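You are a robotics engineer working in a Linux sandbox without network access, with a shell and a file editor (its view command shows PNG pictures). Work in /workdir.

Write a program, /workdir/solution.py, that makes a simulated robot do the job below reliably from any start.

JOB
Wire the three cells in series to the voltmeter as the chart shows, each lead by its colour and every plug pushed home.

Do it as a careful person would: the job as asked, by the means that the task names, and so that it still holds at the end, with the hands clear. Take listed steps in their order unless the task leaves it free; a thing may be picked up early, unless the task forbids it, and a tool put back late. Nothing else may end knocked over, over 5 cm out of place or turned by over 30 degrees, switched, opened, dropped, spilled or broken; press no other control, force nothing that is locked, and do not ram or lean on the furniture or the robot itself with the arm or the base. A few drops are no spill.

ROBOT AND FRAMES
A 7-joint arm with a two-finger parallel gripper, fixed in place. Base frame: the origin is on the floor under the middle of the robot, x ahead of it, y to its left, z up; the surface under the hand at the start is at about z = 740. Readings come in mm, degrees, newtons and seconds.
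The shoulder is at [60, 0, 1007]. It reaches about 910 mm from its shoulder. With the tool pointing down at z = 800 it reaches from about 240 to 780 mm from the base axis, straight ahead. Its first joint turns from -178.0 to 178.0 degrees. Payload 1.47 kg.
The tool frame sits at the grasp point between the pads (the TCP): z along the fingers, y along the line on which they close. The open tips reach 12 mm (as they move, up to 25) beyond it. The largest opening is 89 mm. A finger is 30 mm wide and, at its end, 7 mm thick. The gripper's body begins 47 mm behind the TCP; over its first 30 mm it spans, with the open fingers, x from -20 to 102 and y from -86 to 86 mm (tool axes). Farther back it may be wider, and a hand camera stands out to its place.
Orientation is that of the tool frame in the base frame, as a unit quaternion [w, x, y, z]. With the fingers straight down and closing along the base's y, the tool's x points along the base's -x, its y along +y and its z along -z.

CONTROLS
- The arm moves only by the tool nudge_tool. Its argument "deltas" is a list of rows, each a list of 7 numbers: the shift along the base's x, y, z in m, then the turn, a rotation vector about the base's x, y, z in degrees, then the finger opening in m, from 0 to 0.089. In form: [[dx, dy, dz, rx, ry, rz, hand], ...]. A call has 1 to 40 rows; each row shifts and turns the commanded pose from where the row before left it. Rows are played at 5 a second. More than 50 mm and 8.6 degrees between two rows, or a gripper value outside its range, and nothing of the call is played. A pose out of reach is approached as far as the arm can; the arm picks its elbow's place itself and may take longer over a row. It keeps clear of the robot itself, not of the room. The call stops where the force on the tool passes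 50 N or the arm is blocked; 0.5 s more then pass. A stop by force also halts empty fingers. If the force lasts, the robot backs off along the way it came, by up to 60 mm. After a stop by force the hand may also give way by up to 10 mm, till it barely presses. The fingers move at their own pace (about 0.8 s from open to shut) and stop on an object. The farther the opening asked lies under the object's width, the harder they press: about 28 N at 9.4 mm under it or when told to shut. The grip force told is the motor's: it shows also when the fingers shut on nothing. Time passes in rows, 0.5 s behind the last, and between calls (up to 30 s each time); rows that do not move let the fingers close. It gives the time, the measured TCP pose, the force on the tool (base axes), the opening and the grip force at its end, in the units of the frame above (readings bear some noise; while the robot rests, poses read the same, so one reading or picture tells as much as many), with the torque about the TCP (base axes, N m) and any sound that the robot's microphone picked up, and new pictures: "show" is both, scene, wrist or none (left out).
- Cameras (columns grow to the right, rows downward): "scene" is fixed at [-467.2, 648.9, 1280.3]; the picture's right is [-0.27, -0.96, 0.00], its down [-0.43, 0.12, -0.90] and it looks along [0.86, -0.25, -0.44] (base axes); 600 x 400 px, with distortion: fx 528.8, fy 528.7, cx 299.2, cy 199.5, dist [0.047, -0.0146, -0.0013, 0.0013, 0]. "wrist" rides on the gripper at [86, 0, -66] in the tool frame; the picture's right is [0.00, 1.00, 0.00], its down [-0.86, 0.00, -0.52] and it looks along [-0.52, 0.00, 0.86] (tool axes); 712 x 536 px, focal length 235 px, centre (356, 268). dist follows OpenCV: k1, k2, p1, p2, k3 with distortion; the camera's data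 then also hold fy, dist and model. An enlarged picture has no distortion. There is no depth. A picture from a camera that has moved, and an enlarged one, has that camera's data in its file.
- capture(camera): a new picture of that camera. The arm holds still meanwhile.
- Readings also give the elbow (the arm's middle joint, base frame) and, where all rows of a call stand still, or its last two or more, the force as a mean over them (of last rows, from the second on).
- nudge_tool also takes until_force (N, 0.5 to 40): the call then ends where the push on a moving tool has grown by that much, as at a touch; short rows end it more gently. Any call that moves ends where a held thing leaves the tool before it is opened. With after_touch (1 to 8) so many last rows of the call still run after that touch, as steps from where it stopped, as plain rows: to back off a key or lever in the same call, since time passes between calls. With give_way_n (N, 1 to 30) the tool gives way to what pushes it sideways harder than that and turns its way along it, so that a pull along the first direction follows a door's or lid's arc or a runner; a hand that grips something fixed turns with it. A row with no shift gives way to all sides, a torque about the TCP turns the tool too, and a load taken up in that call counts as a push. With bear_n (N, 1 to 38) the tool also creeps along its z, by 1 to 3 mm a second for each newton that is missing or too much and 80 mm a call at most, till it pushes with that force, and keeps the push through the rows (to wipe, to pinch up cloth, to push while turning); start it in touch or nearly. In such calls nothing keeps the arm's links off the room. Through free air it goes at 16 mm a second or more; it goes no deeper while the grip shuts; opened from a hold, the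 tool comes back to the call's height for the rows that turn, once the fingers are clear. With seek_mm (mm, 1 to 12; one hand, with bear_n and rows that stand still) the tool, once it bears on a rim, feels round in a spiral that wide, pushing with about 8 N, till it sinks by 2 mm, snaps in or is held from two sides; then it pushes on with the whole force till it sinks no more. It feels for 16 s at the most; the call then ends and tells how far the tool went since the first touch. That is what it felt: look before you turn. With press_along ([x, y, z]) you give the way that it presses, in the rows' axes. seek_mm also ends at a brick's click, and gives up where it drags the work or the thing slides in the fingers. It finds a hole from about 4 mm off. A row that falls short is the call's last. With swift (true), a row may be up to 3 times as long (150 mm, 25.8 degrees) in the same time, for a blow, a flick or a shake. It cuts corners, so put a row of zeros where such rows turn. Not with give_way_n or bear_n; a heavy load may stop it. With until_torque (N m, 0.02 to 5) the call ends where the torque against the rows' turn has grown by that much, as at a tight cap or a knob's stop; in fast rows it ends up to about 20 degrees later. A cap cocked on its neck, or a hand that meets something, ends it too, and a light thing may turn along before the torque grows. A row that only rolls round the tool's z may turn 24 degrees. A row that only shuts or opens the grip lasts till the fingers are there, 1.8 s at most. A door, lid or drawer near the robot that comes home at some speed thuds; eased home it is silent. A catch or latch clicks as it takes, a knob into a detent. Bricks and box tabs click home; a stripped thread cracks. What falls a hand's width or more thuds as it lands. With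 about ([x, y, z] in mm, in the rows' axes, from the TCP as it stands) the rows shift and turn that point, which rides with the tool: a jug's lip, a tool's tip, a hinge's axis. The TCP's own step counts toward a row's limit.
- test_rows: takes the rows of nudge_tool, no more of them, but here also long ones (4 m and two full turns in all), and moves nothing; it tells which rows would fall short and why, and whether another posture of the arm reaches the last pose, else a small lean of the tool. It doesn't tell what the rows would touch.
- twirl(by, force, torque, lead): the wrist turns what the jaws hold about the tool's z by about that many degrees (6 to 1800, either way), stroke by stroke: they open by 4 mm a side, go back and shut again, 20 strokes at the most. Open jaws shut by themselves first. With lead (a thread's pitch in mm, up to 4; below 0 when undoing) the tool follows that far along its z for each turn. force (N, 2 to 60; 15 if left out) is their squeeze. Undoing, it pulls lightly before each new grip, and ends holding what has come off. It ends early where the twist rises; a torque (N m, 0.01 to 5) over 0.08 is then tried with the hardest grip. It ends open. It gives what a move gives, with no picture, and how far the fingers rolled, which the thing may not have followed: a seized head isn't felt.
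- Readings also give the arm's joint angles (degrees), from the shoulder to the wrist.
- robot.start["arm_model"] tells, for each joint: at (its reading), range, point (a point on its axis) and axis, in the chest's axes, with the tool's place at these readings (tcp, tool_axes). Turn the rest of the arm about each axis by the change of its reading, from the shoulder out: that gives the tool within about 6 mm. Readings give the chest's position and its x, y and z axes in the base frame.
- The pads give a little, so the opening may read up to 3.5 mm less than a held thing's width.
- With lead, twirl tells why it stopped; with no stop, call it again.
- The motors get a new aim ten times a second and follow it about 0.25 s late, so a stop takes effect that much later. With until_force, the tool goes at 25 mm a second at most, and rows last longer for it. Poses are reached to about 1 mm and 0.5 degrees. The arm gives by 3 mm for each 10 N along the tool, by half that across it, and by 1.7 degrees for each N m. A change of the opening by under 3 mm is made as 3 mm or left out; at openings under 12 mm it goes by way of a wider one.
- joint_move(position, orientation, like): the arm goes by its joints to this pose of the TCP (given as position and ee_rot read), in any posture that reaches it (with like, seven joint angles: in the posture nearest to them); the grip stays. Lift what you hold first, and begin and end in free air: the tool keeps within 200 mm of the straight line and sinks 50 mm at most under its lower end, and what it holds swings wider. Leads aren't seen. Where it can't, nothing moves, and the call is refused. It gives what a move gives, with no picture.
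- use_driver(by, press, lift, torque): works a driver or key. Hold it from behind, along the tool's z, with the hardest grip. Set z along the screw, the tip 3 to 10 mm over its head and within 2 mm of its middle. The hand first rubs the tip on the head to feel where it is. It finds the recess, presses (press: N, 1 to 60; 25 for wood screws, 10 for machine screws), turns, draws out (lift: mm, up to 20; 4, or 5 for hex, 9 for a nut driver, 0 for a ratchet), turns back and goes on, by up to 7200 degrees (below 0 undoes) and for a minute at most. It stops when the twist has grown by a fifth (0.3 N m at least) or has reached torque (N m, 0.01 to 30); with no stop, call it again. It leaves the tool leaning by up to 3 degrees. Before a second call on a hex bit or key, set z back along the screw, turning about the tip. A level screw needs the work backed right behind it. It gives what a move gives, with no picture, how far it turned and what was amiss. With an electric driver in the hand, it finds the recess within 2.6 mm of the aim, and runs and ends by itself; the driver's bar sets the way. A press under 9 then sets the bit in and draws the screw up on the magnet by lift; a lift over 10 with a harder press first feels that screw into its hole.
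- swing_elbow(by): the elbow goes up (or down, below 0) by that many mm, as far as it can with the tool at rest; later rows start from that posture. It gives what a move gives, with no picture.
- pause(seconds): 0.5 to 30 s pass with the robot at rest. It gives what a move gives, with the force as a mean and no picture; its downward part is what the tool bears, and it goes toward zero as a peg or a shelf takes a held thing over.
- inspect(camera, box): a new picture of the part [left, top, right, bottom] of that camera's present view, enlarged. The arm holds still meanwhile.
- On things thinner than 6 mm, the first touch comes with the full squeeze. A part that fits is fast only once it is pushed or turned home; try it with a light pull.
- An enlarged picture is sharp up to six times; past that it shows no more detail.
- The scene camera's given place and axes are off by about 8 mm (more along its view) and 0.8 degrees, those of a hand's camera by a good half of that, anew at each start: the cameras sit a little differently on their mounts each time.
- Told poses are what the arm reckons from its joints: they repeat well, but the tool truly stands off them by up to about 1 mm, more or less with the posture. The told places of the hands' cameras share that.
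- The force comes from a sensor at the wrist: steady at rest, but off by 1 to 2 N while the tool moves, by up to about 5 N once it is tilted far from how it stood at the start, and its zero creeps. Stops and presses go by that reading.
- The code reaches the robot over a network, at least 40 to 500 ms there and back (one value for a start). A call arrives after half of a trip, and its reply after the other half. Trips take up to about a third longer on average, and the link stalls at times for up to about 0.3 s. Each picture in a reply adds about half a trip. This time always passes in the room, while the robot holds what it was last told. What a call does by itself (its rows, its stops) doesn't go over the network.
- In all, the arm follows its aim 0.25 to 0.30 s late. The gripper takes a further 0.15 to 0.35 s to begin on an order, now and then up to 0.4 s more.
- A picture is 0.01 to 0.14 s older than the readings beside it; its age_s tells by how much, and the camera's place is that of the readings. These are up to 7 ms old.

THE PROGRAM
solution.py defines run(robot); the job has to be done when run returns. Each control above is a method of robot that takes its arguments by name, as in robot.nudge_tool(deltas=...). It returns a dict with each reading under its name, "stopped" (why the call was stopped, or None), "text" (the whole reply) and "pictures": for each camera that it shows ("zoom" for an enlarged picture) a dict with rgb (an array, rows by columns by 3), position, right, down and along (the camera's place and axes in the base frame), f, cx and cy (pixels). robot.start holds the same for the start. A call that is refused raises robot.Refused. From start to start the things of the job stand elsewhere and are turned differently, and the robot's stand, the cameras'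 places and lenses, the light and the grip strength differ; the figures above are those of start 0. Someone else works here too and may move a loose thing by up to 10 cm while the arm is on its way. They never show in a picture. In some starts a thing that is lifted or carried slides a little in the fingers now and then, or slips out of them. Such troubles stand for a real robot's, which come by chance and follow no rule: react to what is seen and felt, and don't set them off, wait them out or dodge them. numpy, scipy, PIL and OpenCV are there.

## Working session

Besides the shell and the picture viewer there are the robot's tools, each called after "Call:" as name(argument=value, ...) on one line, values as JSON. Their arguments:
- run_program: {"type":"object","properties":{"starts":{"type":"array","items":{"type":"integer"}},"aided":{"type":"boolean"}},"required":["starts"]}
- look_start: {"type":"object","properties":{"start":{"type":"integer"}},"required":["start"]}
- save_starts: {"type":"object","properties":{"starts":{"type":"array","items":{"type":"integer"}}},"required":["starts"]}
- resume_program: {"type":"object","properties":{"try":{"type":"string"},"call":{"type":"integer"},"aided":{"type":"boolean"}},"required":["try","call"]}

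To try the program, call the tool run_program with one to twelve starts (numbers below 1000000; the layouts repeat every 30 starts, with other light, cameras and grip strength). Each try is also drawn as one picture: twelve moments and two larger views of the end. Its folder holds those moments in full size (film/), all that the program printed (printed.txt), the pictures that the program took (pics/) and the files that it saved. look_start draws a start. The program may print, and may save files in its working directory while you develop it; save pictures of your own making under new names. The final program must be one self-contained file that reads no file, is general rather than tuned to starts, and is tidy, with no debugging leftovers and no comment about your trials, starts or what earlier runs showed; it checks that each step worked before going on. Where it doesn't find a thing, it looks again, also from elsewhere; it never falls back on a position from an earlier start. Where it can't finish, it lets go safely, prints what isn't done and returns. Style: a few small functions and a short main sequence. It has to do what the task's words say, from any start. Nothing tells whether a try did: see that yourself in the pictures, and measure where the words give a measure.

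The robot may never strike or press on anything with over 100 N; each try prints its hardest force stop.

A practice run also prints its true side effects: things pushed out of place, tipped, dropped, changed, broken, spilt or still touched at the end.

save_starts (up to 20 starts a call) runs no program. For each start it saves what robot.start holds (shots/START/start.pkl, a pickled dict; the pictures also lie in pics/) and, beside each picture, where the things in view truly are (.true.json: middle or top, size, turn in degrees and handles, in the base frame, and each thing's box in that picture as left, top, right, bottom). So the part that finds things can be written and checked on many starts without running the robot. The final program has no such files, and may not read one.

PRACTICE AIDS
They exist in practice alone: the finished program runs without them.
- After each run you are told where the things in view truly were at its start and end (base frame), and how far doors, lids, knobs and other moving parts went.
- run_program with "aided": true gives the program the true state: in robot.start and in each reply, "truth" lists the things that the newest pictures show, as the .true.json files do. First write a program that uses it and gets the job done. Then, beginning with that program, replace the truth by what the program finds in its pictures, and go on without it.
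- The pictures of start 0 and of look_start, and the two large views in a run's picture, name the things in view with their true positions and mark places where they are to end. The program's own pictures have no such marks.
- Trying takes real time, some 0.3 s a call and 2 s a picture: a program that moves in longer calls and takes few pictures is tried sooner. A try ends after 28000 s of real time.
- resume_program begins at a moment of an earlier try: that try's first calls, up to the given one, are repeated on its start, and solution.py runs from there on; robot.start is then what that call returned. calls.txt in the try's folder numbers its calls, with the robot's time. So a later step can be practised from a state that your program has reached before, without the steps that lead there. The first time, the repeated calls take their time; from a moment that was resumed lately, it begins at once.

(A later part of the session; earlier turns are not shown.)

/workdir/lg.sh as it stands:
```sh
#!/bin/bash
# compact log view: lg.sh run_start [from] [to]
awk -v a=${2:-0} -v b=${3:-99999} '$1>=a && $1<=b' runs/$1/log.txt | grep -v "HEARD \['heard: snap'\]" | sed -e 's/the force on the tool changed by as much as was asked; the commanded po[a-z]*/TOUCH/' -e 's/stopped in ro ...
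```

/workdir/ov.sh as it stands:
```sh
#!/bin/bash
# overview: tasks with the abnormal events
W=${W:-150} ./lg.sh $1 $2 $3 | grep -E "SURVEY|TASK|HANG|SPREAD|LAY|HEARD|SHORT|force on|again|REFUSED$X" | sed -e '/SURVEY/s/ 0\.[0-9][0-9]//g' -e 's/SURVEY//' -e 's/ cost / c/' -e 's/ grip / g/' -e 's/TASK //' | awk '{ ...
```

Call:
run_program(starts=[67,68,72,65,55,57,47,48,50,51,52,53])

```text
start 67: the program ran to its end; ended at 802 s after 280 calls; force stops 0; side effects: none; picture: runs/023_start67/film.png
truly, at the start (base frame, mm): yellow test lead middle [447.0, 179.0, 743.0]; yellow banana plug middle [411.0, 274.0, 747.0], turned -17.0 degrees; yellow banana plug middle [526.0, 240.0, 747.0], turned -15.0 degrees; blue test lead middle [241.0, 532.0, 743.0]; blue banana plug middle [268.0, 629.0, 747.0], turned -53.0 degrees; blue banana plug middle [341.0, 534.0, 747.0], turned -53.0 degrees; red test lead middle [390.0, 378.0, 743.0]; red banana plug middle [448.0, 460.0, 747.0], turned -72.0 degrees; red banana plug middle [486.0, 346.0, 747.0], turned -72.0 degrees; black test lead middle [321.0, 306.0, 736.0]; black banana plug middle [231.0, 658.0, 747.0], turned -52.0 degrees; black banana plug middle [633.0, 135.0, 747.0], turned -56.0 degrees
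truly, at the end (base frame, mm): yellow test lead middle [321.0, 520.0, 762.0]; yellow banana plug middle [345.0, 604.0, 786.0], turned -45.0 degrees; yellow banana plug middle [405.0, 543.0, 786.0], turned -45.0 degrees; blue test lead middle [418.0, 419.0, 765.0]; blue banana plug middle [444.0, 505.0, 786.0], turned -45.0 degrees; blue banana plug middle [504.0, 444.0, 786.0], turned -45.0 degrees; red test lead middle [524.0, 313.0, 768.0]; red banana plug middle [543.0, 406.0, 786.0], turned -45.0 degrees; red banana plug middle [614.0, 334.0, 786.0], turned -45.0 degrees; black test lead middle [338.0, 330.0, 747.0]; black banana plug middle [306.0, 642.0, 786.0], turned -45.0 degrees; black banana plug middle [652.0, 296.0, 786.0], turned -45.0 degrees
rounds 10 0.2 0.0 0.2 0.2 -0.2 -0.5 -0.8 -0.8
All eight plugs are home.

start 68: the program ran to its end; ended at 882 s after 285 calls; force stops 0; side effects: none; picture: runs/023_start68/film.png
truly, at the start (base frame, mm): yellow test lead middle [510.0, 69.0, 743.0]; yellow banana plug middle [479.0, 165.0, 747.0], turned -18.0 degrees; yellow banana plug middle [593.0, 127.0, 747.0], turned -18.0 degrees; blue test lead middle [192.0, 334.0, 743.0]; blue banana plug middle [230.0, 427.0, 747.0], turned -58.0 degrees; blue banana plug middle [293.0, 325.0, 747.0], turned -58.0 degrees; red test lead middle [275.0, 312.0, 743.0]; red banana plug middle [340.0, 388.0, 747.0], turned -77.0 degrees; red banana plug middle [367.0, 271.0, 747.0], turned -77.0 degrees; black test lead middle [492.0, 229.0, 743.0]; black banana plug middle [281.0, 490.0, 747.0], turned -41.0 degrees; black banana plug middle [780.0, 59.0, 747.0], turned -41.0 degrees
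truly, at the end (base frame, mm): yellow test lead middle [320.0, 378.0, 763.0]; yellow banana plug middle [345.0, 462.0, 786.0], turned -45.0 degrees; yellow banana plug middle [405.0, 401.0, 786.0], turned -45.0 degrees; blue test lead middle [421.0, 277.0, 764.0]; blue banana plug middle [444.0, 363.0, 786.0], turned -45.0 degrees; blue banana plug middle [504.0, 302.0, 786.0], turned -45.0 degrees; red test lead middle [523.0, 175.0, 764.0]; red banana plug middle [543.0, 264.0, 786.0], turned -45.0 degrees; red banana plug middle [614.0, 193.0, 786.0], turned -45.0 degrees; black test lead middle [410.0, 273.0, 752.0]; black banana plug middle [306.0, 500.0, 786.0], turned -45.0 degrees; black banana plug middle [652.0, 154.0, 786.0], turned -45.0 degrees; wiring chart middle [656.0, 476.0, 873.0], turned -44.0 degrees
rounds 13 0.2 0.0 0.0 -0.2 -0.5 0.2 -0.8 -1.0
All eight plugs are home.

start 72: the program ran to its end; ended at 710 s after 228 calls; force stops 0; side effects: none; picture: runs/023_start72/film.png
truly, at the start (base frame, mm): yellow test lead middle [476.0, 115.0, 743.0]; yellow banana plug middle [510.0, 210.0, 747.0], turned -56.0 degrees; yellow banana plug middle [576.0, 110.0, 747.0], turned -56.0 degrees; blue test lead middle [232.0, 461.0, 743.0]; blue banana plug middle [293.0, 541.0, 747.0], turned -74.0 degrees; blue banana plug middle [326.0, 425.0, 747.0], turned -74.0 degrees; red test lead middle [498.0, 213.0, 743.0]; red banana plug middle [515.0, 312.0, 747.0], turned -46.0 degrees; red banana plug middle [598.0, 226.0, 747.0], turned -46.0 degrees; black test lead middle [311.0, 257.0, 742.0]; black banana plug middle [216.0, 600.0, 747.0], turned -52.0 degrees; black banana plug middle [619.0, 77.0, 747.0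], turned -52.0 degrees
truly, at the end (base frame, mm): yellow test lead middle [356.0, 413.0, 762.0]; yellow banana plug middle [380.0, 497.0, 786.0], turned -45.0 degrees; yellow banana plug middle [441.0, 437.0, 786.0], turned -45.0 degrees; blue test lead middle [454.0, 313.0, 765.0]; blue banana plug middle [479.0, 398.0, 786.0], turned -45.0 degrees; blue banana plug middle [540.0, 338.0, 786.0], turned -45.0 degrees; red test lead middle [558.0, 210.0, 765.0]; red banana plug middle [578.0, 299.0, 786.0], turned -45.0 degrees; red banana plug middle [649.0, 228.0, 786.0], turned -45.0 degrees; black test lead middle [363.0, 242.0, 748.0]; black banana plug middle [342.0, 536.0, 786.0], turned -45.0 degrees; black banana plug middle [688.0, 190.0, 786.0], turned -45.0 degrees
rounds 10 0.0 -0.2 0.0 0.0 0.0 0.0 0.5 0.5
All eight plugs are home.

start 65: the program ran to its end; ended at 734 s after 245 calls; force stops 0; side effects: none; picture: runs/023_start65/film.png
truly, at the start (base frame, mm): yellow test lead middle [510.0, 271.0, 745.0]; yellow banana plug middle [564.0, 355.0, 747.0], turned -71.0 degrees; yellow banana plug middle [607.0, 243.0, 747.0], turned -69.0 degrees; blue test lead middle [174.0, 541.0, 743.0]; blue banana plug middle [229.0, 625.0, 747.0], turned -68.0 degrees; blue banana plug middle [270.0, 516.0, 747.0], turned -69.0 degrees; red test lead middle [417.0, 378.0, 743.0]; red banana plug middle [432.0, 477.0, 747.0], turned -45.0 degrees; red banana plug middle [517.0, 392.0, 747.0], turned -45.0 degrees; black test lead middle [406.0, 389.0, 744.0]; black banana plug middle [282.0, 739.0, 747.0], turned -32.0 degrees; black banana plug middle [734.0, 278.0, 747.0], turned -39.0 degrees
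truly, at the end (base frame, mm): yellow test lead middle [322.0, 518.0, 763.0]; yellow banana plug middle [345.0, 604.0, 786.0], turned -45.0 degrees; yellow banana plug middle [406.0, 543.0, 786.0], turned -45.0 degrees; blue test lead middle [420.0, 419.0, 763.0]; blue banana plug middle [444.0, 504.0, 786.0], turned -45.0 degrees; blue banana plug middle [505.0, 444.0, 786.0], turned -45.0 degrees; red test lead middle [523.0, 317.0, 763.0]; red banana plug middle [543.0, 405.0, 786.0], turned -45.0 degrees; red banana plug middle [614.0, 334.0, 786.0], turned -45.0 degrees; black test lead middle [369.0, 355.0, 751.0]; black banana plug middle [306.0, 642.0, 786.0], turned -45.0 degrees; black banana plug middle [652.0, 296.0, 786.0], turned -45.0 degrees; wiring chart middle [643.0, 621.0, 873.0], turned -44.0 degrees
rounds 11 0.0 0.0 0.2 0.5 0.0 0.0 0.0 -0.2
All eight plugs are home.

start 55: the program ran to its end; ended at 611 s after 205 calls; force stops 0; side effects: none; picture: runs/023_start55/film.png
truly, at the start (base frame, mm): yellow test lead middle [493.0, 154.0, 743.0]; yellow banana plug middle [457.0, 248.0, 747.0], turned -16.0 degrees; yellow banana plug middle [572.0, 216.0, 747.0], turned -16.0 degrees; blue test lead middle [272.0, 481.0, 743.0]; blue banana plug middle [304.0, 576.0, 747.0], turned -56.0 degrees; blue banana plug middle [372.0, 477.0, 747.0], turned -56.0 degrees; red test lead middle [502.0, 287.0, 743.0]; red banana plug middle [486.0, 386.0, 747.0], turned -27.0 degrees; red banana plug middle [593.0, 331.0, 747.0], turned -27.0 degrees; black test lead middle [418.0, 443.0, 744.0]; black banana plug middle [250.0, 712.0, 747.0], turned -50.0 degrees; black banana plug middle [677.0, 208.0, 747.0],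 turned -50.0 degrees
truly, at the end (base frame, mm): yellow test lead middle [355.0, 485.0, 763.0]; yellow banana plug middle [380.0, 568.0, 786.0], turned -45.0 degrees; yellow banana plug middle [441.0, 507.0, 786.0], turned -45.0 degrees; blue test lead middle [456.0, 383.0, 763.0]; blue banana plug middle [479.0, 469.0, 786.0], turned -45.0 degrees; blue banana plug middle [540.0, 408.0, 786.0], turned -45.0 degrees; red test lead middle [555.0, 279.0, 774.0]; red banana plug middle [578.0, 370.0, 786.0], turned -45.0 degrees; red banana plug middle [650.0, 299.0, 786.0], turned -45.0 degrees; black test lead middle [426.0, 429.0, 752.0]; black banana plug middle [342.0, 606.0, 786.0], turned -45.0 degrees; black banana plug middle [688.0, 260.0, 786.0], turned -45.0 degrees
rounds 9 0.0 -0.2 0.0 -0.2 0.2 0.0 1.0 1.2
All eight plugs are home.

start 57: the program ran to its end; ended at 1055 s after 363 calls; force stops 0; side effects: none; picture: runs/023_start57/film.png
truly, at the start (base frame, mm): yellow test lead middle [437.0, 153.0, 743.0]; yellow banana plug middle [470.0, 248.0, 747.0], turned -56.0 degrees; yellow banana plug middle [538.0, 149.0, 747.0], turned -56.0 degrees; blue test lead middle [122.0, 422.0, 743.0]; blue banana plug middle [169.0, 511.0, 747.0], turned -64.0 degrees; blue banana plug middle [221.0, 403.0, 747.0], turned -64.0 degrees; red test lead middle [233.0, 336.0, 743.0]; red banana plug middle [303.0, 409.0, 747.0], turned -80.0 degrees; red banana plug middle [323.0, 290.0, 747.0], turned -80.0 degrees; black test lead middle [278.0, 432.0, 743.0]; black banana plug middle [152.0, 752.0, 747.0], turned -54.0 degrees; black banana plug middle [536.0, 215.0, 747.0], turned -54.0 degrees
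truly, at the end (base frame, mm): yellow test lead middle [251.0, 448.0, 762.0]; yellow banana plug middle [274.0, 533.0, 786.0], turned -45.0 degrees; yellow banana plug middle [335.0, 472.0, 786.0], turned -45.0 degrees; blue test lead middle [348.0, 349.0, 765.0]; blue banana plug middle [373.0, 434.0, 786.0], turned -45.0 degrees; blue banana plug middle [434.0, 373.0, 786.0], turned -45.0 degrees; red test lead middle [452.0, 247.0, 764.0]; red banana plug middle [472.0, 335.0, 786.0], turned -45.0 degrees; red banana plug middle [543.0, 263.0, 786.0], turned -45.0 degrees; black test lead middle [309.0, 362.0, 752.0]; black banana plug middle [236.0, 571.0, 786.0], turned -45.0 degrees; black banana plug middle [582.0, 225.0, 786.0], turned -45.0 degrees
rounds 13 0.0 -0.2 0.0 0.0 0.2 0.0 0.5 0.2
All eight plugs are home.

start 47: the program ran to its end; ended at 674 s after 213 calls; force stops 0; side effects: none; picture: runs/023_start47/film.png
truly, at the start (base frame, mm): yellow test lead middle [380.0, 239.0, 743.0]; yellow banana plug middle [360.0, 340.0, 747.0], turned -23.0 degrees; yellow banana plug middle [466.0, 285.0, 747.0], turned -21.0 degrees; blue test lead middle [183.0, 399.0, 746.0]; blue banana plug middle [204.0, 498.0, 747.0], turned -48.0 degrees; blue banana plug middle [283.0, 408.0, 747.0], turned -47.0 degrees; red test lead middle [310.0, 405.0, 743.0]; red banana plug middle [277.0, 500.0, 747.0], turned -18.0 degrees; red banana plug middle [392.0, 463.0, 747.0], turned -18.0 degrees; black test lead middle [291.0, 291.0, 742.0]; black banana plug middle [166.0, 628.0, 747.0], turned -46.0 degrees; black banana plug middle [619.0, 148.0, 747.0], turned -47.0 degrees
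truly, at the end (base frame, mm): yellow test lead middle [286.0, 483.0, 762.0]; yellow banana plug middle [309.0, 568.0, 786.0], turned -45.0 degrees; yellow banana plug middle [370.0, 507.0, 786.0], turned -45.0 degrees; blue test lead middle [383.0, 384.0, 765.0]; blue banana plug middle [408.0, 469.0, 786.0], turned -45.0 degrees; blue banana plug middle [469.0, 408.0, 786.0], turned -45.0 degrees; red test lead middle [487.0, 282.0, 763.0]; red banana plug middle [507.0, 370.0, 786.0], turned -45.0 degrees; red banana plug middle [579.0, 299.0, 786.0], turned -45.0 degrees; black test lead middle [309.0, 304.0, 750.0]; black banana plug middle [617.0, 261.0, 786.0], turned -45.0 degrees; wiring chart middle [635.0, 581.0, 873.0], turned -49.0 degrees
rounds 9 0.2 0.0 0.2 0.2 0.0 0.0 -0.2 -0.2
All eight plugs are home.

start 48: the program ran to its end; ended at 776 s after 256 calls; force stops 0; side effects: none; picture: runs/023_start48/film.png
truly, at the start (base frame, mm): yellow test lead middle [399.0, 234.0, 745.0]; yellow banana plug middle [410.0, 336.0, 747.0], turned -41.0 degrees; yellow banana plug middle [496.0, 254.0, 747.0], turned -41.0 degrees; blue test lead middle [279.0, 428.0, 744.0]; blue banana plug middle [274.0, 511.0, 747.0], turned -48.0 degrees; blue banana plug middle [396.0, 456.0, 747.0], turned -52.0 degrees; red test lead middle [327.0, 380.0, 743.0]; red banana plug middle [310.0, 481.0, 747.0], turned -23.0 degrees; red banana plug middle [416.0, 425.0, 747.0], turned -27.0 degrees; black test lead middle [236.0, 343.0, 742.0]; black banana plug middle [44.0, 643.0, 747.0], turned -35.0 degrees; black banana plug middle [583.0, 262.0, 747.0], turned -35.0 degrees
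truly, at the end (base frame, mm): yellow test lead middle [249.0, 520.0, 763.0]; yellow banana plug middle [274.0, 604.0, 786.0], turned -45.0 degrees; yellow banana plug middle [335.0, 543.0, 786.0], turned -45.0 degrees; blue test lead middle [347.0, 420.0, 765.0]; blue banana plug middle [373.0, 505.0, 786.0], turned -45.0 degrees; blue banana plug middle [434.0, 444.0, 786.0], turned -45.0 degrees; red test lead middle [452.0, 318.0, 763.0]; red banana plug middle [472.0, 406.0, 786.0], turned -45.0 degrees; red banana plug middle [543.0, 334.0, 786.0], turned -45.0 degrees; black test lead middle [265.0, 331.0, 747.0]; black banana plug middle [236.0, 642.0, 786.0], turned -45.0 degrees; black banana plug middle [582.0, 296.0, 786.0], turned -45.0 degrees
rounds 9 -0.2 -0.2 0.0 0.2 0.0 0.0 0.0 0.0
All eight plugs are home.

start 50: the program ran to its end; ended at 800 s after 261 calls; force stops 0; side effects: none; picture: runs/023_start50/film.png
truly, at the start (base frame, mm): yellow test lead middle [461.0, 204.0, 744.0]; yellow banana plug middle [482.0, 302.0, 747.0], turned -49.0 degrees; yellow banana plug middle [561.0, 212.0, 747.0], turned -49.0 degrees; blue test lead middle [269.0, 509.0, 743.0]; blue banana plug middle [281.0, 609.0, 747.0], turned -43.0 degrees; blue banana plug middle [368.0, 527.0, 747.0], turned -43.0 degrees; red test lead middle [358.0, 377.0, 743.0]; red banana plug middle [368.0, 477.0, 747.0], turned -43.0 degrees; red banana plug middle [457.0, 396.0, 747.0], turned -43.0 degrees; black test lead middle [392.0, 301.0, 743.0]; black banana plug middle [226.0, 617.0, 747.0], turned -40.0 degrees; black banana plug middle [731.0, 191.0, 747.0], turned -40.0 degrees
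truly, at the end (base frame, mm): yellow test lead middle [322.0, 517.0, 763.0]; yellow banana plug middle [345.0, 604.0, 786.0], turned -45.0 degrees; yellow banana plug middle [406.0, 543.0, 786.0], turned -45.0 degrees; blue test lead middle [418.0, 420.0, 765.0]; blue banana plug middle [444.0, 505.0, 786.0], turned -45.0 degrees; blue banana plug middle [504.0, 444.0, 786.0], turned -45.0 degrees; red test lead middle [523.0, 317.0, 764.0]; red banana plug middle [543.0, 405.0, 786.0], turned -45.0 degrees; red banana plug middle [614.0, 334.0, 786.0], turned -45.0 degrees; black test lead middle [418.0, 376.0, 751.0]; black banana plug middle [306.0, 642.0, 786.0], turned -45.0 degrees; black banana plug middle [652.0, 296.0, 786.0], turned -45.0 degrees; wiring chart middle [680.0, 583.0, 873.0], turned -44.0 degrees
rounds 11 0.5 0.2 0.0 0.2 0.0 0.0 -0.2 -0.5
All eight plugs are home.

start 51: the program ran to its end; ended at 759 s after 236 calls; force stops 0; side effects: none; picture: runs/023_start51/film.png
truly, at the start (base frame, mm): yellow test lead middle [490.0, 229.0, 743.0]; yellow banana plug middle [487.0, 329.0, 747.0], turned -34.0 degrees; yellow banana plug middle [586.0, 261.0, 747.0], turned -34.0 degrees; blue test lead middle [303.0, 503.0, 743.0]; blue banana plug middle [321.0, 598.0, 747.0], turned -44.0 degrees; blue banana plug middle [407.0, 514.0, 747.0], turned -44.0 degrees; red test lead middle [334.0, 353.0, 743.0]; red banana plug middle [347.0, 453.0, 747.0], turned -43.0 degrees; red banana plug middle [434.0, 371.0, 747.0], turned -43.0 degrees; black test lead middle [251.0, 397.0, 742.0]; black banana plug middle [190.0, 747.0, 747.0], turned -58.0 degrees; black banana plug middle [539.0, 187.0, 747.0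], turned -58.0 degrees
truly, at the end (base frame, mm): yellow test lead middle [284.0, 556.0, 762.0]; yellow banana plug middle [309.0, 639.0, 786.0], turned -45.0 degrees; yellow banana plug middle [370.0, 578.0, 786.0], turned -45.0 degrees; blue test lead middle [378.0, 460.0, 764.0]; blue banana plug middle [408.0, 540.0, 786.0], turned -45.0 degrees; blue banana plug middle [469.0, 479.0, 786.0], turned -45.0 degrees; red test lead middle [487.0, 350.0, 767.0]; red banana plug middle [507.0, 441.0, 786.0], turned -45.0 degrees; red banana plug middle [579.0, 369.0, 786.0], turned -45.0 degrees; black test lead middle [296.0, 389.0, 750.0]; black banana plug middle [271.0, 677.0, 786.0], turned -46.0 degrees; black banana plug middle [617.0, 331.0, 786.0], turned -45.0 degrees; wiring chart middle [648.0, 673.0, 873.0], turned -45.0 degrees
rounds 10 0.2 0.0 0.0 0.0 -0.5 -0.5 -0.8 -0.8
All eight plugs are home.

start 52: the program ran to its end; ended at 880 s after 278 calls; force stops 0; side effects: none; picture: runs/023_start52/film.png
truly, at the start (base frame, mm): yellow test lead middle [396.0, 143.0, 744.0]; yellow banana plug middle [396.0, 244.0, 747.0], turned -36.0 degrees; yellow banana plug middle [493.0, 173.0, 747.0], turned -37.0 degrees; blue test lead middle [182.0, 286.0, 743.0]; blue banana plug middle [224.0, 376.0, 747.0], turned -62.0 degrees; blue banana plug middle [282.0, 272.0, 747.0], turned -61.0 degrees; red test lead middle [313.0, 289.0, 745.0]; red banana plug middle [300.0, 385.0, 747.0], turned -31.0 degrees; red banana plug middle [402.0, 324.0, 747.0], turned -31.0 degrees; black test lead middle [337.0, 290.0, 742.0]; black banana plug middle [227.0, 628.0, 747.0], turned -50.0 degrees; black banana plug middle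 [650.0, 122.0, 747.0], turned -50.0 degrees
truly, at the end (base frame, mm): yellow test lead middle [322.0, 376.0, 763.0]; yellow banana plug middle [344.0, 462.0, 786.0], turned -45.0 degrees; yellow banana plug middle [405.0, 401.0, 786.0], turned -45.0 degrees; blue test lead middle [421.0, 279.0, 762.0]; blue banana plug middle [444.0, 363.0, 786.0], turned -45.0 degrees; blue banana plug middle [505.0, 302.0, 786.0], turned -45.0 degrees; red test lead middle [528.0, 175.0, 769.0]; red banana plug middle [543.0, 264.0, 786.0], turned -45.0 degrees; red banana plug middle [614.0, 193.0, 786.0], turned -45.0 degrees; black test lead middle [363.0, 253.0, 751.0]; black banana plug middle [307.0, 500.0, 786.0], turned -45.0 degrees; black banana plug middle [652.0, 154.0, 786.0], turned -45.0 degrees
rounds 10 0.5 0.0 0.0 0.0 0.2 0.0 0.0 -0.2
All eight plugs are home.

start 53: the program ran to its end; ended at 683 s after 227 calls; force stops 0; side effects: none; picture: runs/023_start53/film.png
truly, at the start (base frame, mm): yellow test lead middle [355.0, 192.0, 743.0]; yellow banana plug middle [365.0, 292.0, 747.0], turned -43.0 degrees; yellow banana plug middle [454.0, 211.0, 747.0], turned -43.0 degrees; blue test lead middle [196.0, 447.0, 743.0]; blue banana plug middle [224.0, 544.0, 747.0], turned -53.0 degrees; blue banana plug middle [297.0, 448.0, 747.0], turned -53.0 degrees; red test lead middle [345.0, 298.0, 743.0]; red banana plug middle [399.0, 379.0, 747.0], turned -71.0 degrees; red banana plug middle [442.0, 276.0, 747.0], turned -67.0 degrees; black test lead middle [360.0, 258.0, 742.0]; black banana plug middle [180.0, 565.0, 747.0], turned -37.0 degrees; black banana plug middle [710.0, 172.0, 747.0], turned -37.0 degrees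; wiring chart middle [624.0, 511.0, 873.0], turned -45.0 degrees
truly, at the end (base frame, mm): yellow test lead middle [287.0, 412.0, 763.0]; yellow banana plug middle [309.0, 497.0, 786.0], turned -45.0 degrees; yellow banana plug middle [370.0, 437.0, 786.0], turned -45.0 degrees; blue test lead middle [383.0, 315.0, 763.0]; blue banana plug middle [408.0, 398.0, 786.0], turned -45.0 degrees; blue banana plug middle [469.0, 338.0, 786.0], turned -45.0 degrees; red test lead middle [489.0, 208.0, 764.0]; red banana plug middle [507.0, 299.0, 786.0], turned -45.0 degrees; red banana plug middle [579.0, 228.0, 786.0], turned -45.0 degrees; black test lead middle [337.0, 236.0, 751.0]; black banana plug middle [271.0, 536.0, 786.0], turned -45.0 degrees; black banana plug middle [617.0, 190.0, 786.0], turned -45.0 degrees; wiring chart middle [624.0, 511.0, 873.0], turned -45.0 degrees
rounds 10 -1.2 -1.5 -1.0 -0.8 0.0 0.0 1.0 0.8
All eight plugs are home.
```

View /workdir/runs/023_start47/film.png

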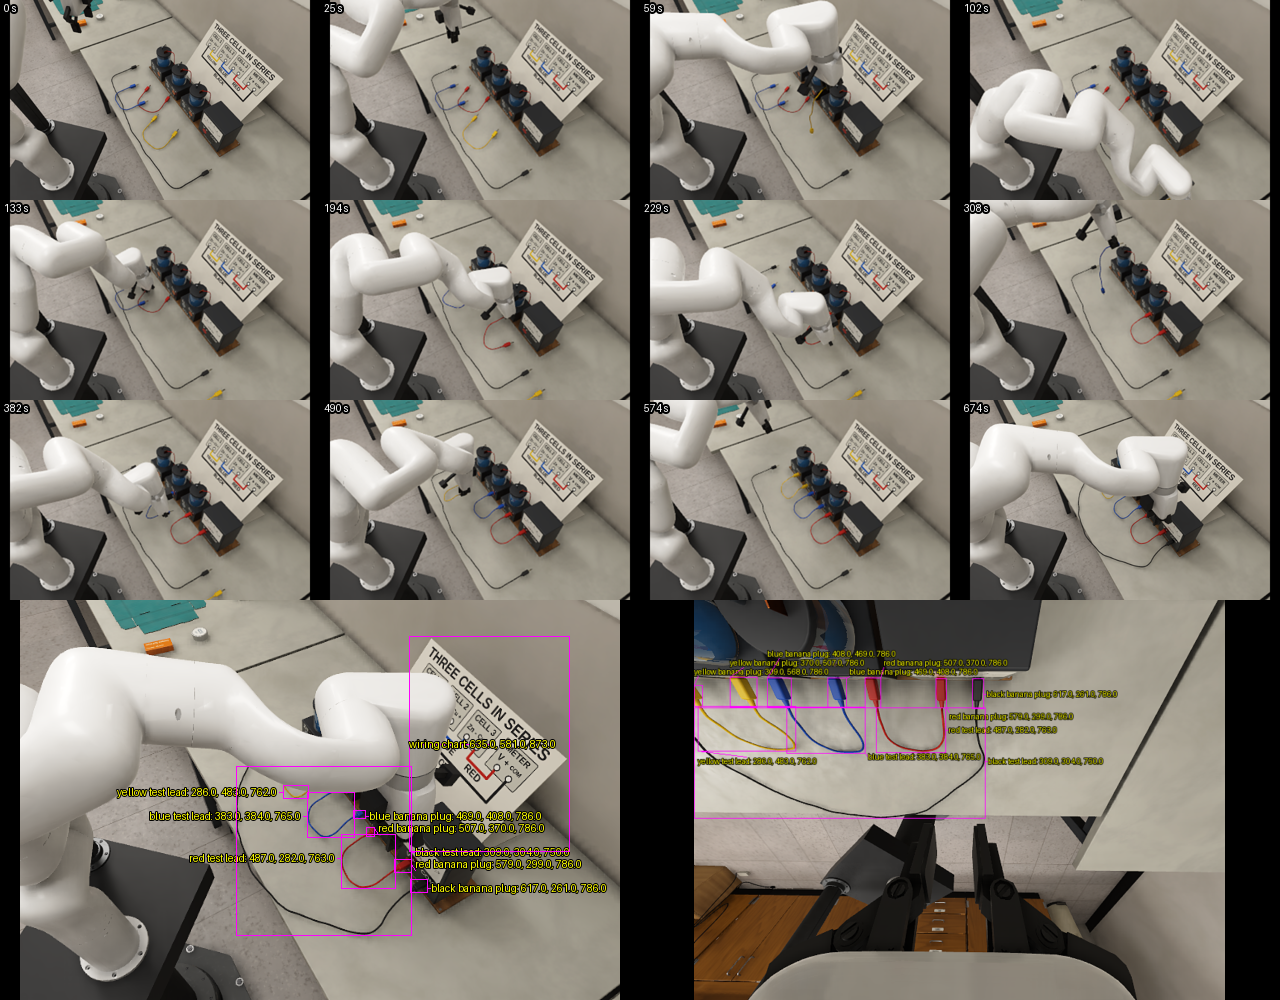

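```bash
cd /workdir; cp -r src old/src_023; for s in 68 57; do echo == $s; ./ov.sh 023_start$s | grep -v "^[0-9]*  [0-9] " ; done; grep -c . /dev/null; for f in runs/023_*; do echo $f pokes $(grep -c " poke " $f/log.txt) pushfail $(grep " push " $f/log.txt | grep -c False) short $(grep -c SHORT $f/log.txt) refused $(grep -c REFUSED $f/log.txt) heard $(grep HEARD $f/log.txt | grep -vc snap) lays $(grep -c " LAY " $f/log.txt) cords $(grep TASK $f/log.txt | grep -c cord); done
```

```text
== 68
18  yellow [358. -122.] side 1 -> Cu1 lay c-5.35 g0.35
24  SPREAD -135 -1
27  LAY [-225. -107. 30.5] 0.00
35  red [102. -64.] side -1 -> Cu3 seat c0.24 g0.01
41  SPREAD 435 1
57  red [441. -76.] side 1 -> V+ seat c0.27 g0.17
78  blue [110. -95.] side -1 -> Zn3 seat c1.67 g1.45
84  SPREAD 194 1
89  LAY [280. -107. 30.5] 1.93
97  black [150. -106.] side -1 -> Zn1 seat c-5.76 g0.07
124  blue [280. -90.] side 1 -> Zn3 seat c0.20 g0.03
131  SPREAD 194 1
153  blue [192. -98.] side 1 -> Cu2 seat c1.92 g1.18
156  blue [192. -98.] cord side 1 -> Cu2 lay c0.49 g0.21
163  LAY [280. -140. 29.] 17.99
171  blue [255. -84.] side 1 -> Cu2 seat c1.54 g1.00
191  yellow [-227. -88.] side -1 -> Cu1 seat c0.66 g0.57
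197  SPREAD 140 -1
227  yellow [155. -91.] side -1 -> Zn2 seat c3.47 g0.52
247  black [645. 12.] cord side -1 -> COM lay c5.47 g0.24
253  LAY [480. -140. 29.] -45.16
261  black [516. -100.] side 1 -> COM seat c0.11 g0.02
== 57
18  black [466. -50.] side 1 -> COM seat c-5.92 g0.02
38  yellow [396. -74.] side 1 -> Cu1 lay c-5.60 g0.32
44  SPREAD 645 1
47  LAY [555. -107. 30.5] 0.00
55  red [262. -147.] side 1 -> V+ seat c0.14 g0.07
62  SPREAD 334 1
63  move SHORT left [82.1 48.7 309.9] F [-0.8, -0.2, -0.5] J [-26 -39 95 155 70 28 171] o 14.00 ["out of reach, approached as far as the arm can:
63  LAY [400. -107. 30.5] 0.00
71  red [199. -97.] side 1 -> Cu3 seat c0.87 g0.44
77  SPREAD 435 1
100  red [454. -84.] side 1 -> V+ seat c0.22 g0.14
120  blue [-4. -102.] side -1 -> Cu2 seat c0.20 g0.01
126  SPREAD 280 -1
159  LAY [180. -107. 30.5] -1.92
167  blue [183. -90.] side -1 -> Cu2 seat c0.15 g0.00
174  SPREAD 280 -1
189  blue [291. -91.] side -1 -> Zn3 seat c1.21 g0.53
216  yellow [651. -82.] side 1 -> Zn2 seat c0.11 g0.00
222  SPREAD 54 -1
228  LAY [140. -107. 30.5] 0.00
236  yellow [141. -90.] side -1 -> Zn2 seat c0.09 g0.00
242  SPREAD 54 -1
267  yellow [48. -72.] side -1 -> Cu1 seat c0.15 g0.02
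289  black [-184. 59.] side -1 -> Zn1 seat c0.08 g0.01
324  LAY [-20. -107. 30.5] 0.00
332  black [-16. -90.] side -1 -> Zn1 seat c2.67 g0.01
0
runs/023_start47 pokes 9 pushfail 0 short 0 refused 0 heard 0 lays 1 cords 0
runs/023_start48 pokes 14 pushfail 0 short 0 refused 0 heard 0 lays 1 cords 0
runs/023_start50 pokes 12 pushfail 0 short 1 refused 0 heard 0 lays 2 cords 0
runs/023_start51 pokes 10 pushfail 2 short 0 refused 0 heard 0 lays 2 cords 0
runs/023_start52 pokes 15 pushfail 4 short 0 refused 0 heard 0 lays 2 cords 0
runs/023_start53 pokes 9 pushfail 0 short 0 refused 0 heard 0 lays 2 cords 1
runs/023_start55 pokes 8 pushfail 0 short 0 refused 0 heard 0 lays 1 cords 0
runs/023_start57 pokes 20 pushfail 6 short 1 refused 0 heard 0 lays 5 cords 0
runs/023_start65 pokes 9 pushfail 1 short 0 refused 0 heard 0 lays 3 cords 2
runs/023_start67 pokes 15 pushfail 7 short 0 refused 0 heard 0 lays 2 cords 0
runs/023_start68 pokes 12 pushfail 0 short 0 refused 0 heard 0 lays 4 cords 2
runs/023_start72 pokes 9 pushfail 0 short 0 refused 0 heard 0 lays 2 cords 0
```

```bash
cd /workdir && F='grep -vE swing|SURVEY|opts|TOUCH|bring|aim|hole'; (W=170 ./lg.sh 023_start57 120 186;  W=170 ./lg.sh 023_start57 216 325) | $F | sed -e 's/true None None//' 
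```

```text
120 350s TASK blue [-4. -102.] side -1 -> Cu2 seat cost 0.20 grip 0.01
123 358s hover 0.91 roll 0 [-0. 2.3 0. ] -0.07 clutter 0.12
126 364s grip 14.00 [-0.4, -0.8, -0.2] [0.3 0.4 -0.1]
126 364s SPREAD 280 -1
131 411s held blue edge -2.6 pin 3.7 fill 57 fit 0.85 p 1.9 reach 0.0 y 0.5 z -0.2  o 14.00 J [63 5 -6 135 2 45 -170]
135 419s poke [-0.4 -6.1 0. ] [-0.2 2.1 -2.2]
136 422s push 22 [194.4 -33. 69.1] [0.1 -1.7 -0.7] False
137 424s push 32 [194.3 -29.2 69. ] [0.6 -0.4 -0.7] False
140 430s held blue edge -2.6 pin 3.6 fill 56 fit 0.85 p 1.4 reach 0.0 y 0.6 z -0.3  o 14.00 J [62 4 -5 136 2 44 -170]
144 438s poke [-0.3 -4. -0.2] [0.8 -2.4 0. ]
147 444s held blue edge -1.5 pin 3.3 fill 62 fit 0.85 p 0.2 reach -3.4 y 0.6 z 0.5  o 14.00 J [59 5 -2 135 2 45 -170]
151 451s poke [-0.1 -3.4 -0.8] [0.7 1.8 -2.4]
154 457s held blue edge -0.3 pin 3.3 fill 68 fit 0.85 p 0.4 reach -6.0 y 0.4 z 1.9  o 14.00 J [56 4 0 135 1 45 -169]
158 464s poke [-0.2 7.6 2.9] [0.2 -2.1 -1. ]
159 465s LAY [180. -107. 30.5] -1.92
167 491s TASK blue [183. -90.] side -1 -> Cu2 seat cost 0.15 grip 0.00
170 499s hover 0.91 roll 0 [1.2 2.8 0. ] -1.75 clutter 0.50
173 505s grip 14.00 [0.0, -0.7, -0.6] [0.1 -0.2 -0.7]
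174 507s SPREAD 280 -1
178 545s held blue edge -3.3 pin 3.3 fill 53 fit 0.85 p -0.2 reach 0.0 y 0.7 z -1.4  o 14.00 J [60 4 -3 135 2 45 -170]
182 553s poke [0. -5.7 -0.1] [0.8 2. -1.7]
183 556s push 22 [194.8 -27.9 70.6] [2.2 -3.6 2.5] True
216 635s TASK yellow [651. -82.] side 1 -> Zn2 seat cost 0.11 grip 0.00
219 641s hover 0.87 roll 0 [0.2 2.6 0. ] 1.33 clutter 0.13
222 648s grip 14.00 [0.4, -0.3, -0.4] [0. -0.5 -0.4]
222 648s SPREAD 54 -1
228 707s held yellow edge -1.0 pin 5.4 fill 65 fit 0.85 p 9.6 reach 0.0 y -0.1 z 3.4  o 14.00 J [40 8 24 132 -2 46 -160]
228 707s LAY [140. -107. 30.5] 0.00
236 734s TASK yellow [141. -90.] side -1 -> Zn2 seat cost 0.09 grip 0.00
239 741s hover 0.90 roll 0 [0.8 2.7 0. ] -1.07 clutter 0.22
242 748s grip 14.00 [0.5, -0.3, -1.0] [-0.1 0. -0.1]
242 748s SPREAD 54 -1
246 785s held yellow edge -2.4 pin 2.0 fill 55 fit 0.81 p -5.0 reach 0.0 y 0.6 z -1.9  o 14.00 J [54 7 9 132 1 46 -162]
250 793s poke [-0.2 -6.5 -0.4] [0.4 2.5 -2.4]
251 794s push 22 [140.4 -37. 66.8] [0.9 -0.1 -0.8] False
252 797s push 32 [140.3 -35.9 66.5] [1.5 -2.1 -0.1] False
255 803s held yellow edge -2.4 pin 2.7 fill 57 fit 0.84 p -2.2 reach 0.0 y 0.5 z -1.1  o 14.00 J [56 7 8 132 1 45 -162]
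259 811s poke [-0.2 -6.8 -0.8] [0.1 2.4 -1.8]
260 813s push 22 [140.7 -31.9 69.9] [0.6 0.7 -2.1] False
261 816s push 32 [140.5 -26.3 69. ] [0.9 -0.8 -0.8] True
267 834s TASK yellow [48. -72.] side -1 -> Cu1 seat cost 0.15 grip 0.02
270 841s hover 0.91 roll 0 [0.5 2.5 0. ] -1.23 clutter 0.09
273 847s grip 14.00 [0.3, -0.2, -0.8] [0.1 0.1 -0.4]
277 854s held yellow edge -2.5 pin 2.7 fill 58 fit 0.84 p -1.9 reach 0.0 y 0.0 z -1.2  o 14.00 J [66 13 8 124 1 48 -152]
281 862s poke [-0.6 -7.5 0.2] [0.3 3.4 -3.1]
282 864s push 22 [53.8 -34.4 69.4] [2.6 -2.8 -0.2] False
283 868s push 32 [54.1 -24.9 67.3] [1.3 -1.1 -0.6] True
289 886s TASK black [-184. 59.] side -1 -> Zn1 seat cost 0.08 grip 0.01
292 894s hover 0.86 roll 0 [-1.8 2.9 0. ] -1.08 clutter 0.00
295 900s grip 14.00 [0.2, -0.4, -1.0] [-0.3 -0.1 -0.2]
298 917s held black edge -1.7 pin 3.1 fill 61 fit 0.85 p -0.3 reach 0.0 y 0.9 z 0.1  o 14.00 J [73 17 6 118 1 49 -147]
302 924s poke [0.1 -2.8 0.6] [-0.1 -0.8 -1.6]
305 930s held black edge -0.6 pin 3.7 fill 67 fit 0.85 p 2.3 reach -2.2 y 0.7 z 2.0  o 14.00 J [73 17 6 118 1 49 -147]
309 938s poke [0.1 -0.4 -1.1] [0.5 -0.5 -1.7]
312 944s held black edge -0.6 pin 3.8 fill 67 fit 0.85 p 2.8 reach -2.0 y 0.6 z 2.1  o 14.00 J [70 17 9 118 0 49 -146]
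316 952s poke [-0.4 -2.6 -2. ] [-0.2 2.9 -1.9]
319 957s held black edge -0.1 pin 3.8 fill 70 fit 0.85 p 2.7 reach -4.1 y 0.8 z 2.6  o 14.00 J [67 17 12 118 -1 49 -146]
323 964s poke [0.2 6.9 3.2] [0.6 -2. -1.2]
324 965s LAY [-20. -107. 30.5] 0.00
```

```bash
cd /workdir && for s in 67 52 51 65; do echo == $s; W=170 ./lg.sh 023_start$s | grep -E "held|poke|push|LAY|grip [0-9]* *[0-9.]* \[" | grep -B2 -A1 "False" | sed -e 's/true None None//' -e 's/ J .*//'; done
```

```text
== 67
 66 216s held red edge -1.4 pin 3.3 fill 62 fit 0.85 p 1.7 reach 0.0 y -0.5 z 0.7  o 14.00
 70 224s poke [0. -6. -0.] [0.4 2.5 -0.4]
 71 227s push 22 [334.1 -33.3 68.4] [0.3 0.6 -0.3] False
 72 230s push 32 [334.2 -20.7 64.9] [0.6 0.6 0.2] False
 75 237s held red edge -3.2 pin 4.6 fill 54 fit 0.85 p 6.3 reach 0.0 y -0.5 z 0.1  o 14.00
 79 245s poke [0.3 -10.1 1.1] [0.4 -3.8 1.6]
 80 248s push 22 [333.9 -29.5 67. ] [0.4 0.7 0.1] False
 81 250s push 32 [333.9 -29. 67. ] [0. -1.6 0.9] False
 84 256s held red edge -2.9 pin 3.6 fill 55 fit 0.83 p 2.2 reach 0.0 y -0.7 z -0.7  o 14.00
 88 264s poke [0.1 -11.7 -2.2] [0.1 0.6 0.5]
 89 267s push 22 [333.5 -27. 67.6] [0.2 0.6 0.4] False
 90 270s push 32 [334.4 -23. 60.7] [0.4 -2.3 0.7] False
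 93 276s held red edge -3.8 pin 2.3 fill 51 fit 0.73 p -3.5 reach 0.0 y 0.7 z -3.1  o 14.00
--
141 431s held blue edge -2.1 pin 3.4 fill 56 fit 0.85 p 1.9 reach 0.0 y -0.7 z -0.0  o 14.00
145 439s poke [-0.7 -10.3 0.2] [1.1 -3. 1.7]
146 441s push 22 [193.8 -28.1 68.7] [0.3 5.5 -1.3] False
147 445s push 32 [193.7 -19.3 67.1] [1.4 -4. 2.8] True
== 52
156 518s held blue edge -4.8 pin 1.9 fill 46 fit 0.79 p -8.2 reach 0.0 y -0.5 z -4.6  o 14.00
160 527s poke [-0.3 -6.3 0.1] [0.3 -1.6 0. ]
161 529s push 22 [194.1 -35.2 67.4] [0. -1. -0.6] False
162 532s push 32 [194.1 -33.5 67. ] [-1.1 0.4 0. ] False
165 538s held blue edge -5.0 pin 1.9 fill 45 fit 0.77 p -8.1 reach 0.0 y -0.2 z -4.8  o 14.00
169 547s poke [-0.1 -6.6 0.4] [-0.3 -0.8 -0.3]
170 550s push 22 [194.2 -35.7 66.6] [-0.7 -1.1 0.2] False
171 552s push 32 [194.1 -34.8 66.3] [-1.2 -0.5 1.2] False
174 559s held blue edge -4.7 pin 2.3 fill 47 fit 0.80 p -6.4 reach 0.0 y 0.0 z -4.0  o 14.00
== 51
 44 156s held red edge -4.7 pin 5.3 fill 46 fit 0.83 p 5.1 reach 0.0 y -0.4 z -0.8  o 13.90
 48 165s poke [0.6 -7.7 -0.3] [0.2 2.6 -0.6]
 49 168s push 22 [434.2 -27. 72.8] [0.1 3.3 -1.2] False
 50 171s push 32 [434.5 -22. 71.8] [-0.2 -1.3 3. ] True
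--
 86 299s held blue edge -1.7 pin 3.9 fill 61 fit 0.85 p 0.8 reach 0.0 y -1.4 z 1.0  o 13.90
 90 308s poke [-0.4 -6.7 0.8] [-0.2 2.8 -1.3]
 91 310s push 22 [192.9 -33.5 67.7] [0.2 -1.1 -0.6] False
 92 314s push 32 [193.2 -20.5 66.3] [0.6 -2.5 2.3] True
== 65
193 610s held black edge -1.2 pin 3.3 fill 63 fit 0.85 p -0.3 reach 0.0 y 1.4 z 0.9  o 14.00
197 618s poke [0.3 -7.7 0.7] [-1.1 2.2 -1.3]
198 621s push 22 [0.7 -31.8 68.5] [0.1 -1.2 -0.2] False
199 624s push 32 [0.5 -20.3 66.8] [2. -4.4 3. ] True
```

```bash
cd /workdir && cat > t_st.py <<'E'
import re,sys,glob,numpy as np
rows=[]
for a in sys.argv[1:]:
  for f in sorted(glob.glob(f'runs/{a}*/log.txt')):
    cur=None; first=True
    for l in open(f):
        w=l.split()
        if ' grip ' in l and 'TASK' not in l: first=True
        if w[2]=='held':
            g=lambda k: float(w[w.index(k)+1]); cur=dict(run=f[5:-8],n=int(w[0]),col=w[3],p=g('p'),edge=g('edge'),pin=g('pin'),z=g('z'),y=g('y'),first=first,out='none',o=g('o')); first=False; rows.append(cur)
        if w[2]=='poke':
            v=[np.array(x.split(),float) for x in re.findall(r'\[(.*?)\]',l)]; cur['d']=-v[0][1]; cur['dz']=v[0][2]; cur['out']='miss' if cur['d']<4.5 else 'snap0'
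        if w[2]=='push':
            v=[np.array(x.split(),float) for x in re.findall(r'\[(.*?)\]',l)]; cur['out']=('ok' if 'True' in l else 'fail')+w[3]; cur['v'+w[3]]=v[0][1]
R=[r for r in rows if r['first']]
from collections import Counter
print(Counter(r['out'] for r in R)); print(Counter(r['out'] for r in rows if not r['first']))
for lo,hi in ((-12,-4),(-4,-2.5),(-2.5,-1),(-1,0),(0,1),(1,2.5),(2.5,4),(4,12)):
    print(lo,hi,dict(Counter(r['out'] for r in R if lo<=r['p']<hi)))
for lo,hi in ((-9,-3.5),(-3.5,-2.8),(-2.8,-2.2),(-2.2,-1.6),(-1.6,-1),(-1,5)):
    print('edge',lo,hi,dict(Counter(r['out'] for r in R if lo<=r['edge']<hi)))
print('depths of first pokes',np.histogram([r['d'] for r in R if 'd' in r],np.arange(-8,14))[0], 'from -8')
for run in sorted({r['run'] for r in R}): print(run,' '.join(r['out'][0]+r['out'][-2:] for r in R if r['run']==run), 'ok v',np.round(np.median([r['v22'] for r in R if r['run']==run and r['out']=='ok22']),1))
E
python3 t_st.py 019 020 023
```

```text
Counter({'ok22': 153, 'miss': 56, 'ok32': 8, 'none': 6, 'fail32': 5, 'snap0': 1})
Counter({'ok22': 47, 'miss': 21, 'ok32': 7, 'fail32': 6, 'none': 4})
-12 -4 {'ok22': 10, 'ok32': 1, 'miss': 4, 'fail32': 2}
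-4 -2.5 {'miss': 1, 'ok22': 2}
-2.5 -1 {'ok22': 9, 'miss': 5, 'ok32': 1}
-1 0 {'ok22': 47, 'miss': 11, 'ok32': 1}
0 1 {'ok22': 54, 'miss': 23, 'ok32': 2, 'snap0': 1}
1 2.5 {'fail32': 3, 'ok22': 18, 'miss': 7, 'ok32': 1}
2.5 4 {'ok22': 3, 'miss': 3}
4 12 {'none': 6, 'ok22': 10, 'ok32': 2, 'miss': 2}
edge -9 -3.5 {'ok22': 45, 'ok32': 3, 'miss': 14, 'fail32': 1}
edge -3.5 -2.8 {'ok32': 1, 'ok22': 15, 'miss': 5, 'none': 1}
edge -2.8 -2.2 {'ok22': 21, 'miss': 2, 'snap0': 1, 'fail32': 2, 'ok32': 1}
edge -2.2 -1.6 {'ok22': 27, 'miss': 5, 'ok32': 2, 'none': 2}
edge -1.6 -1 {'ok22': 27, 'none': 2, 'miss': 12, 'ok32': 1, 'fail32': 1}
edge -1 5 {'ok22': 18, 'miss': 18, 'fail32': 1, 'none': 1}
depths of first pokes [ 1  0  2  0  1  3  4 18 16  4  3  1  5 12 46 51 16  7 30  3  0] from -8
019_start19 o22 o22 o22 o22 o22 o22 o22 mss ok v -26.8
019_start3 o22 nne mss mss mss o32 mss o22 mss ok v -26.7
019_start5 f32 o22 o22 o22 o22 o22 o22 o22 ok v -26.7
019_start6 mss o22 o32 o32 o22 o22 mss o22 o22 ok v -27.1
020_start30 o22 o22 o22 o22 o22 o22 o22 o22 ok v -26.2
020_start32 o22 mss o22 o22 o22 mss o22 o22 ok v -27.8
020_start34 o22 o22 o22 o22 o22 o22 o22 o22 ok v -27.4
020_start37 o22 o22 nne o22 mss ok v -28.5
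020_start38 o22 o22 mss o22 mss o22 mss o22 o22 ok v -27.7
020_start39 o22 mss o22 mss o22 o22 mss mss ok v -27.2
020_start40 o22 mss mss o22 o22 o22 mss o22 ok v -27.9
020_start41 o22 mss mss mss sp0 mss o22 o22 ok v -27.6
020_start42 o22 o22 o22 mss ok v -27.8
020_start43 o22 o22 mss mss mss o22 o22 o22 o22 ok v -27.3
020_start45 o22 o22 o22 o22 o22 o22 o22 o22 ok v -26.8
020_start46 o22 o22 o22 o22 o22 o22 mss o22 ok v -26.6
023_start47 o22 mss o22 o22 o22 o22 o22 o22 ok v -27.0
023_start48 mss mss mss mss o22 o22 mss o22 ok v -27.7
023_start50 o22 o22 o22 o22 o22 mss mss mss ok v -26.2
023_start51 o32 o22 o32 o22 nne mss mss o22 o22 ok v -26.8
023_start52 o22 o22 mss o22 f32 o22 mss o22 o22 ok v -27.0
023_start53 o22 o22 o22 o22 o22 o22 o22 mss ok v -26.5
023_start55 o22 o22 o22 o22 o22 o22 o22 o22 ok v -26.8
023_start57 o22 mss o22 f32 o22 mss nne f32 o32 mss mss ok v -28.3
023_start65 o22 o22 o22 mss o22 o22 o32 o22 ok v -27.0
023_start67 o22 f32 mss o32 o22 mss o22 o22 mss ok v -26.8
023_start68 o22 o22 nne mss mss o22 mss o22 o22 ok v -25.8
023_start72 mss o22 nne o22 o22 o22 o22 o22 o22 ok v -27.2
```

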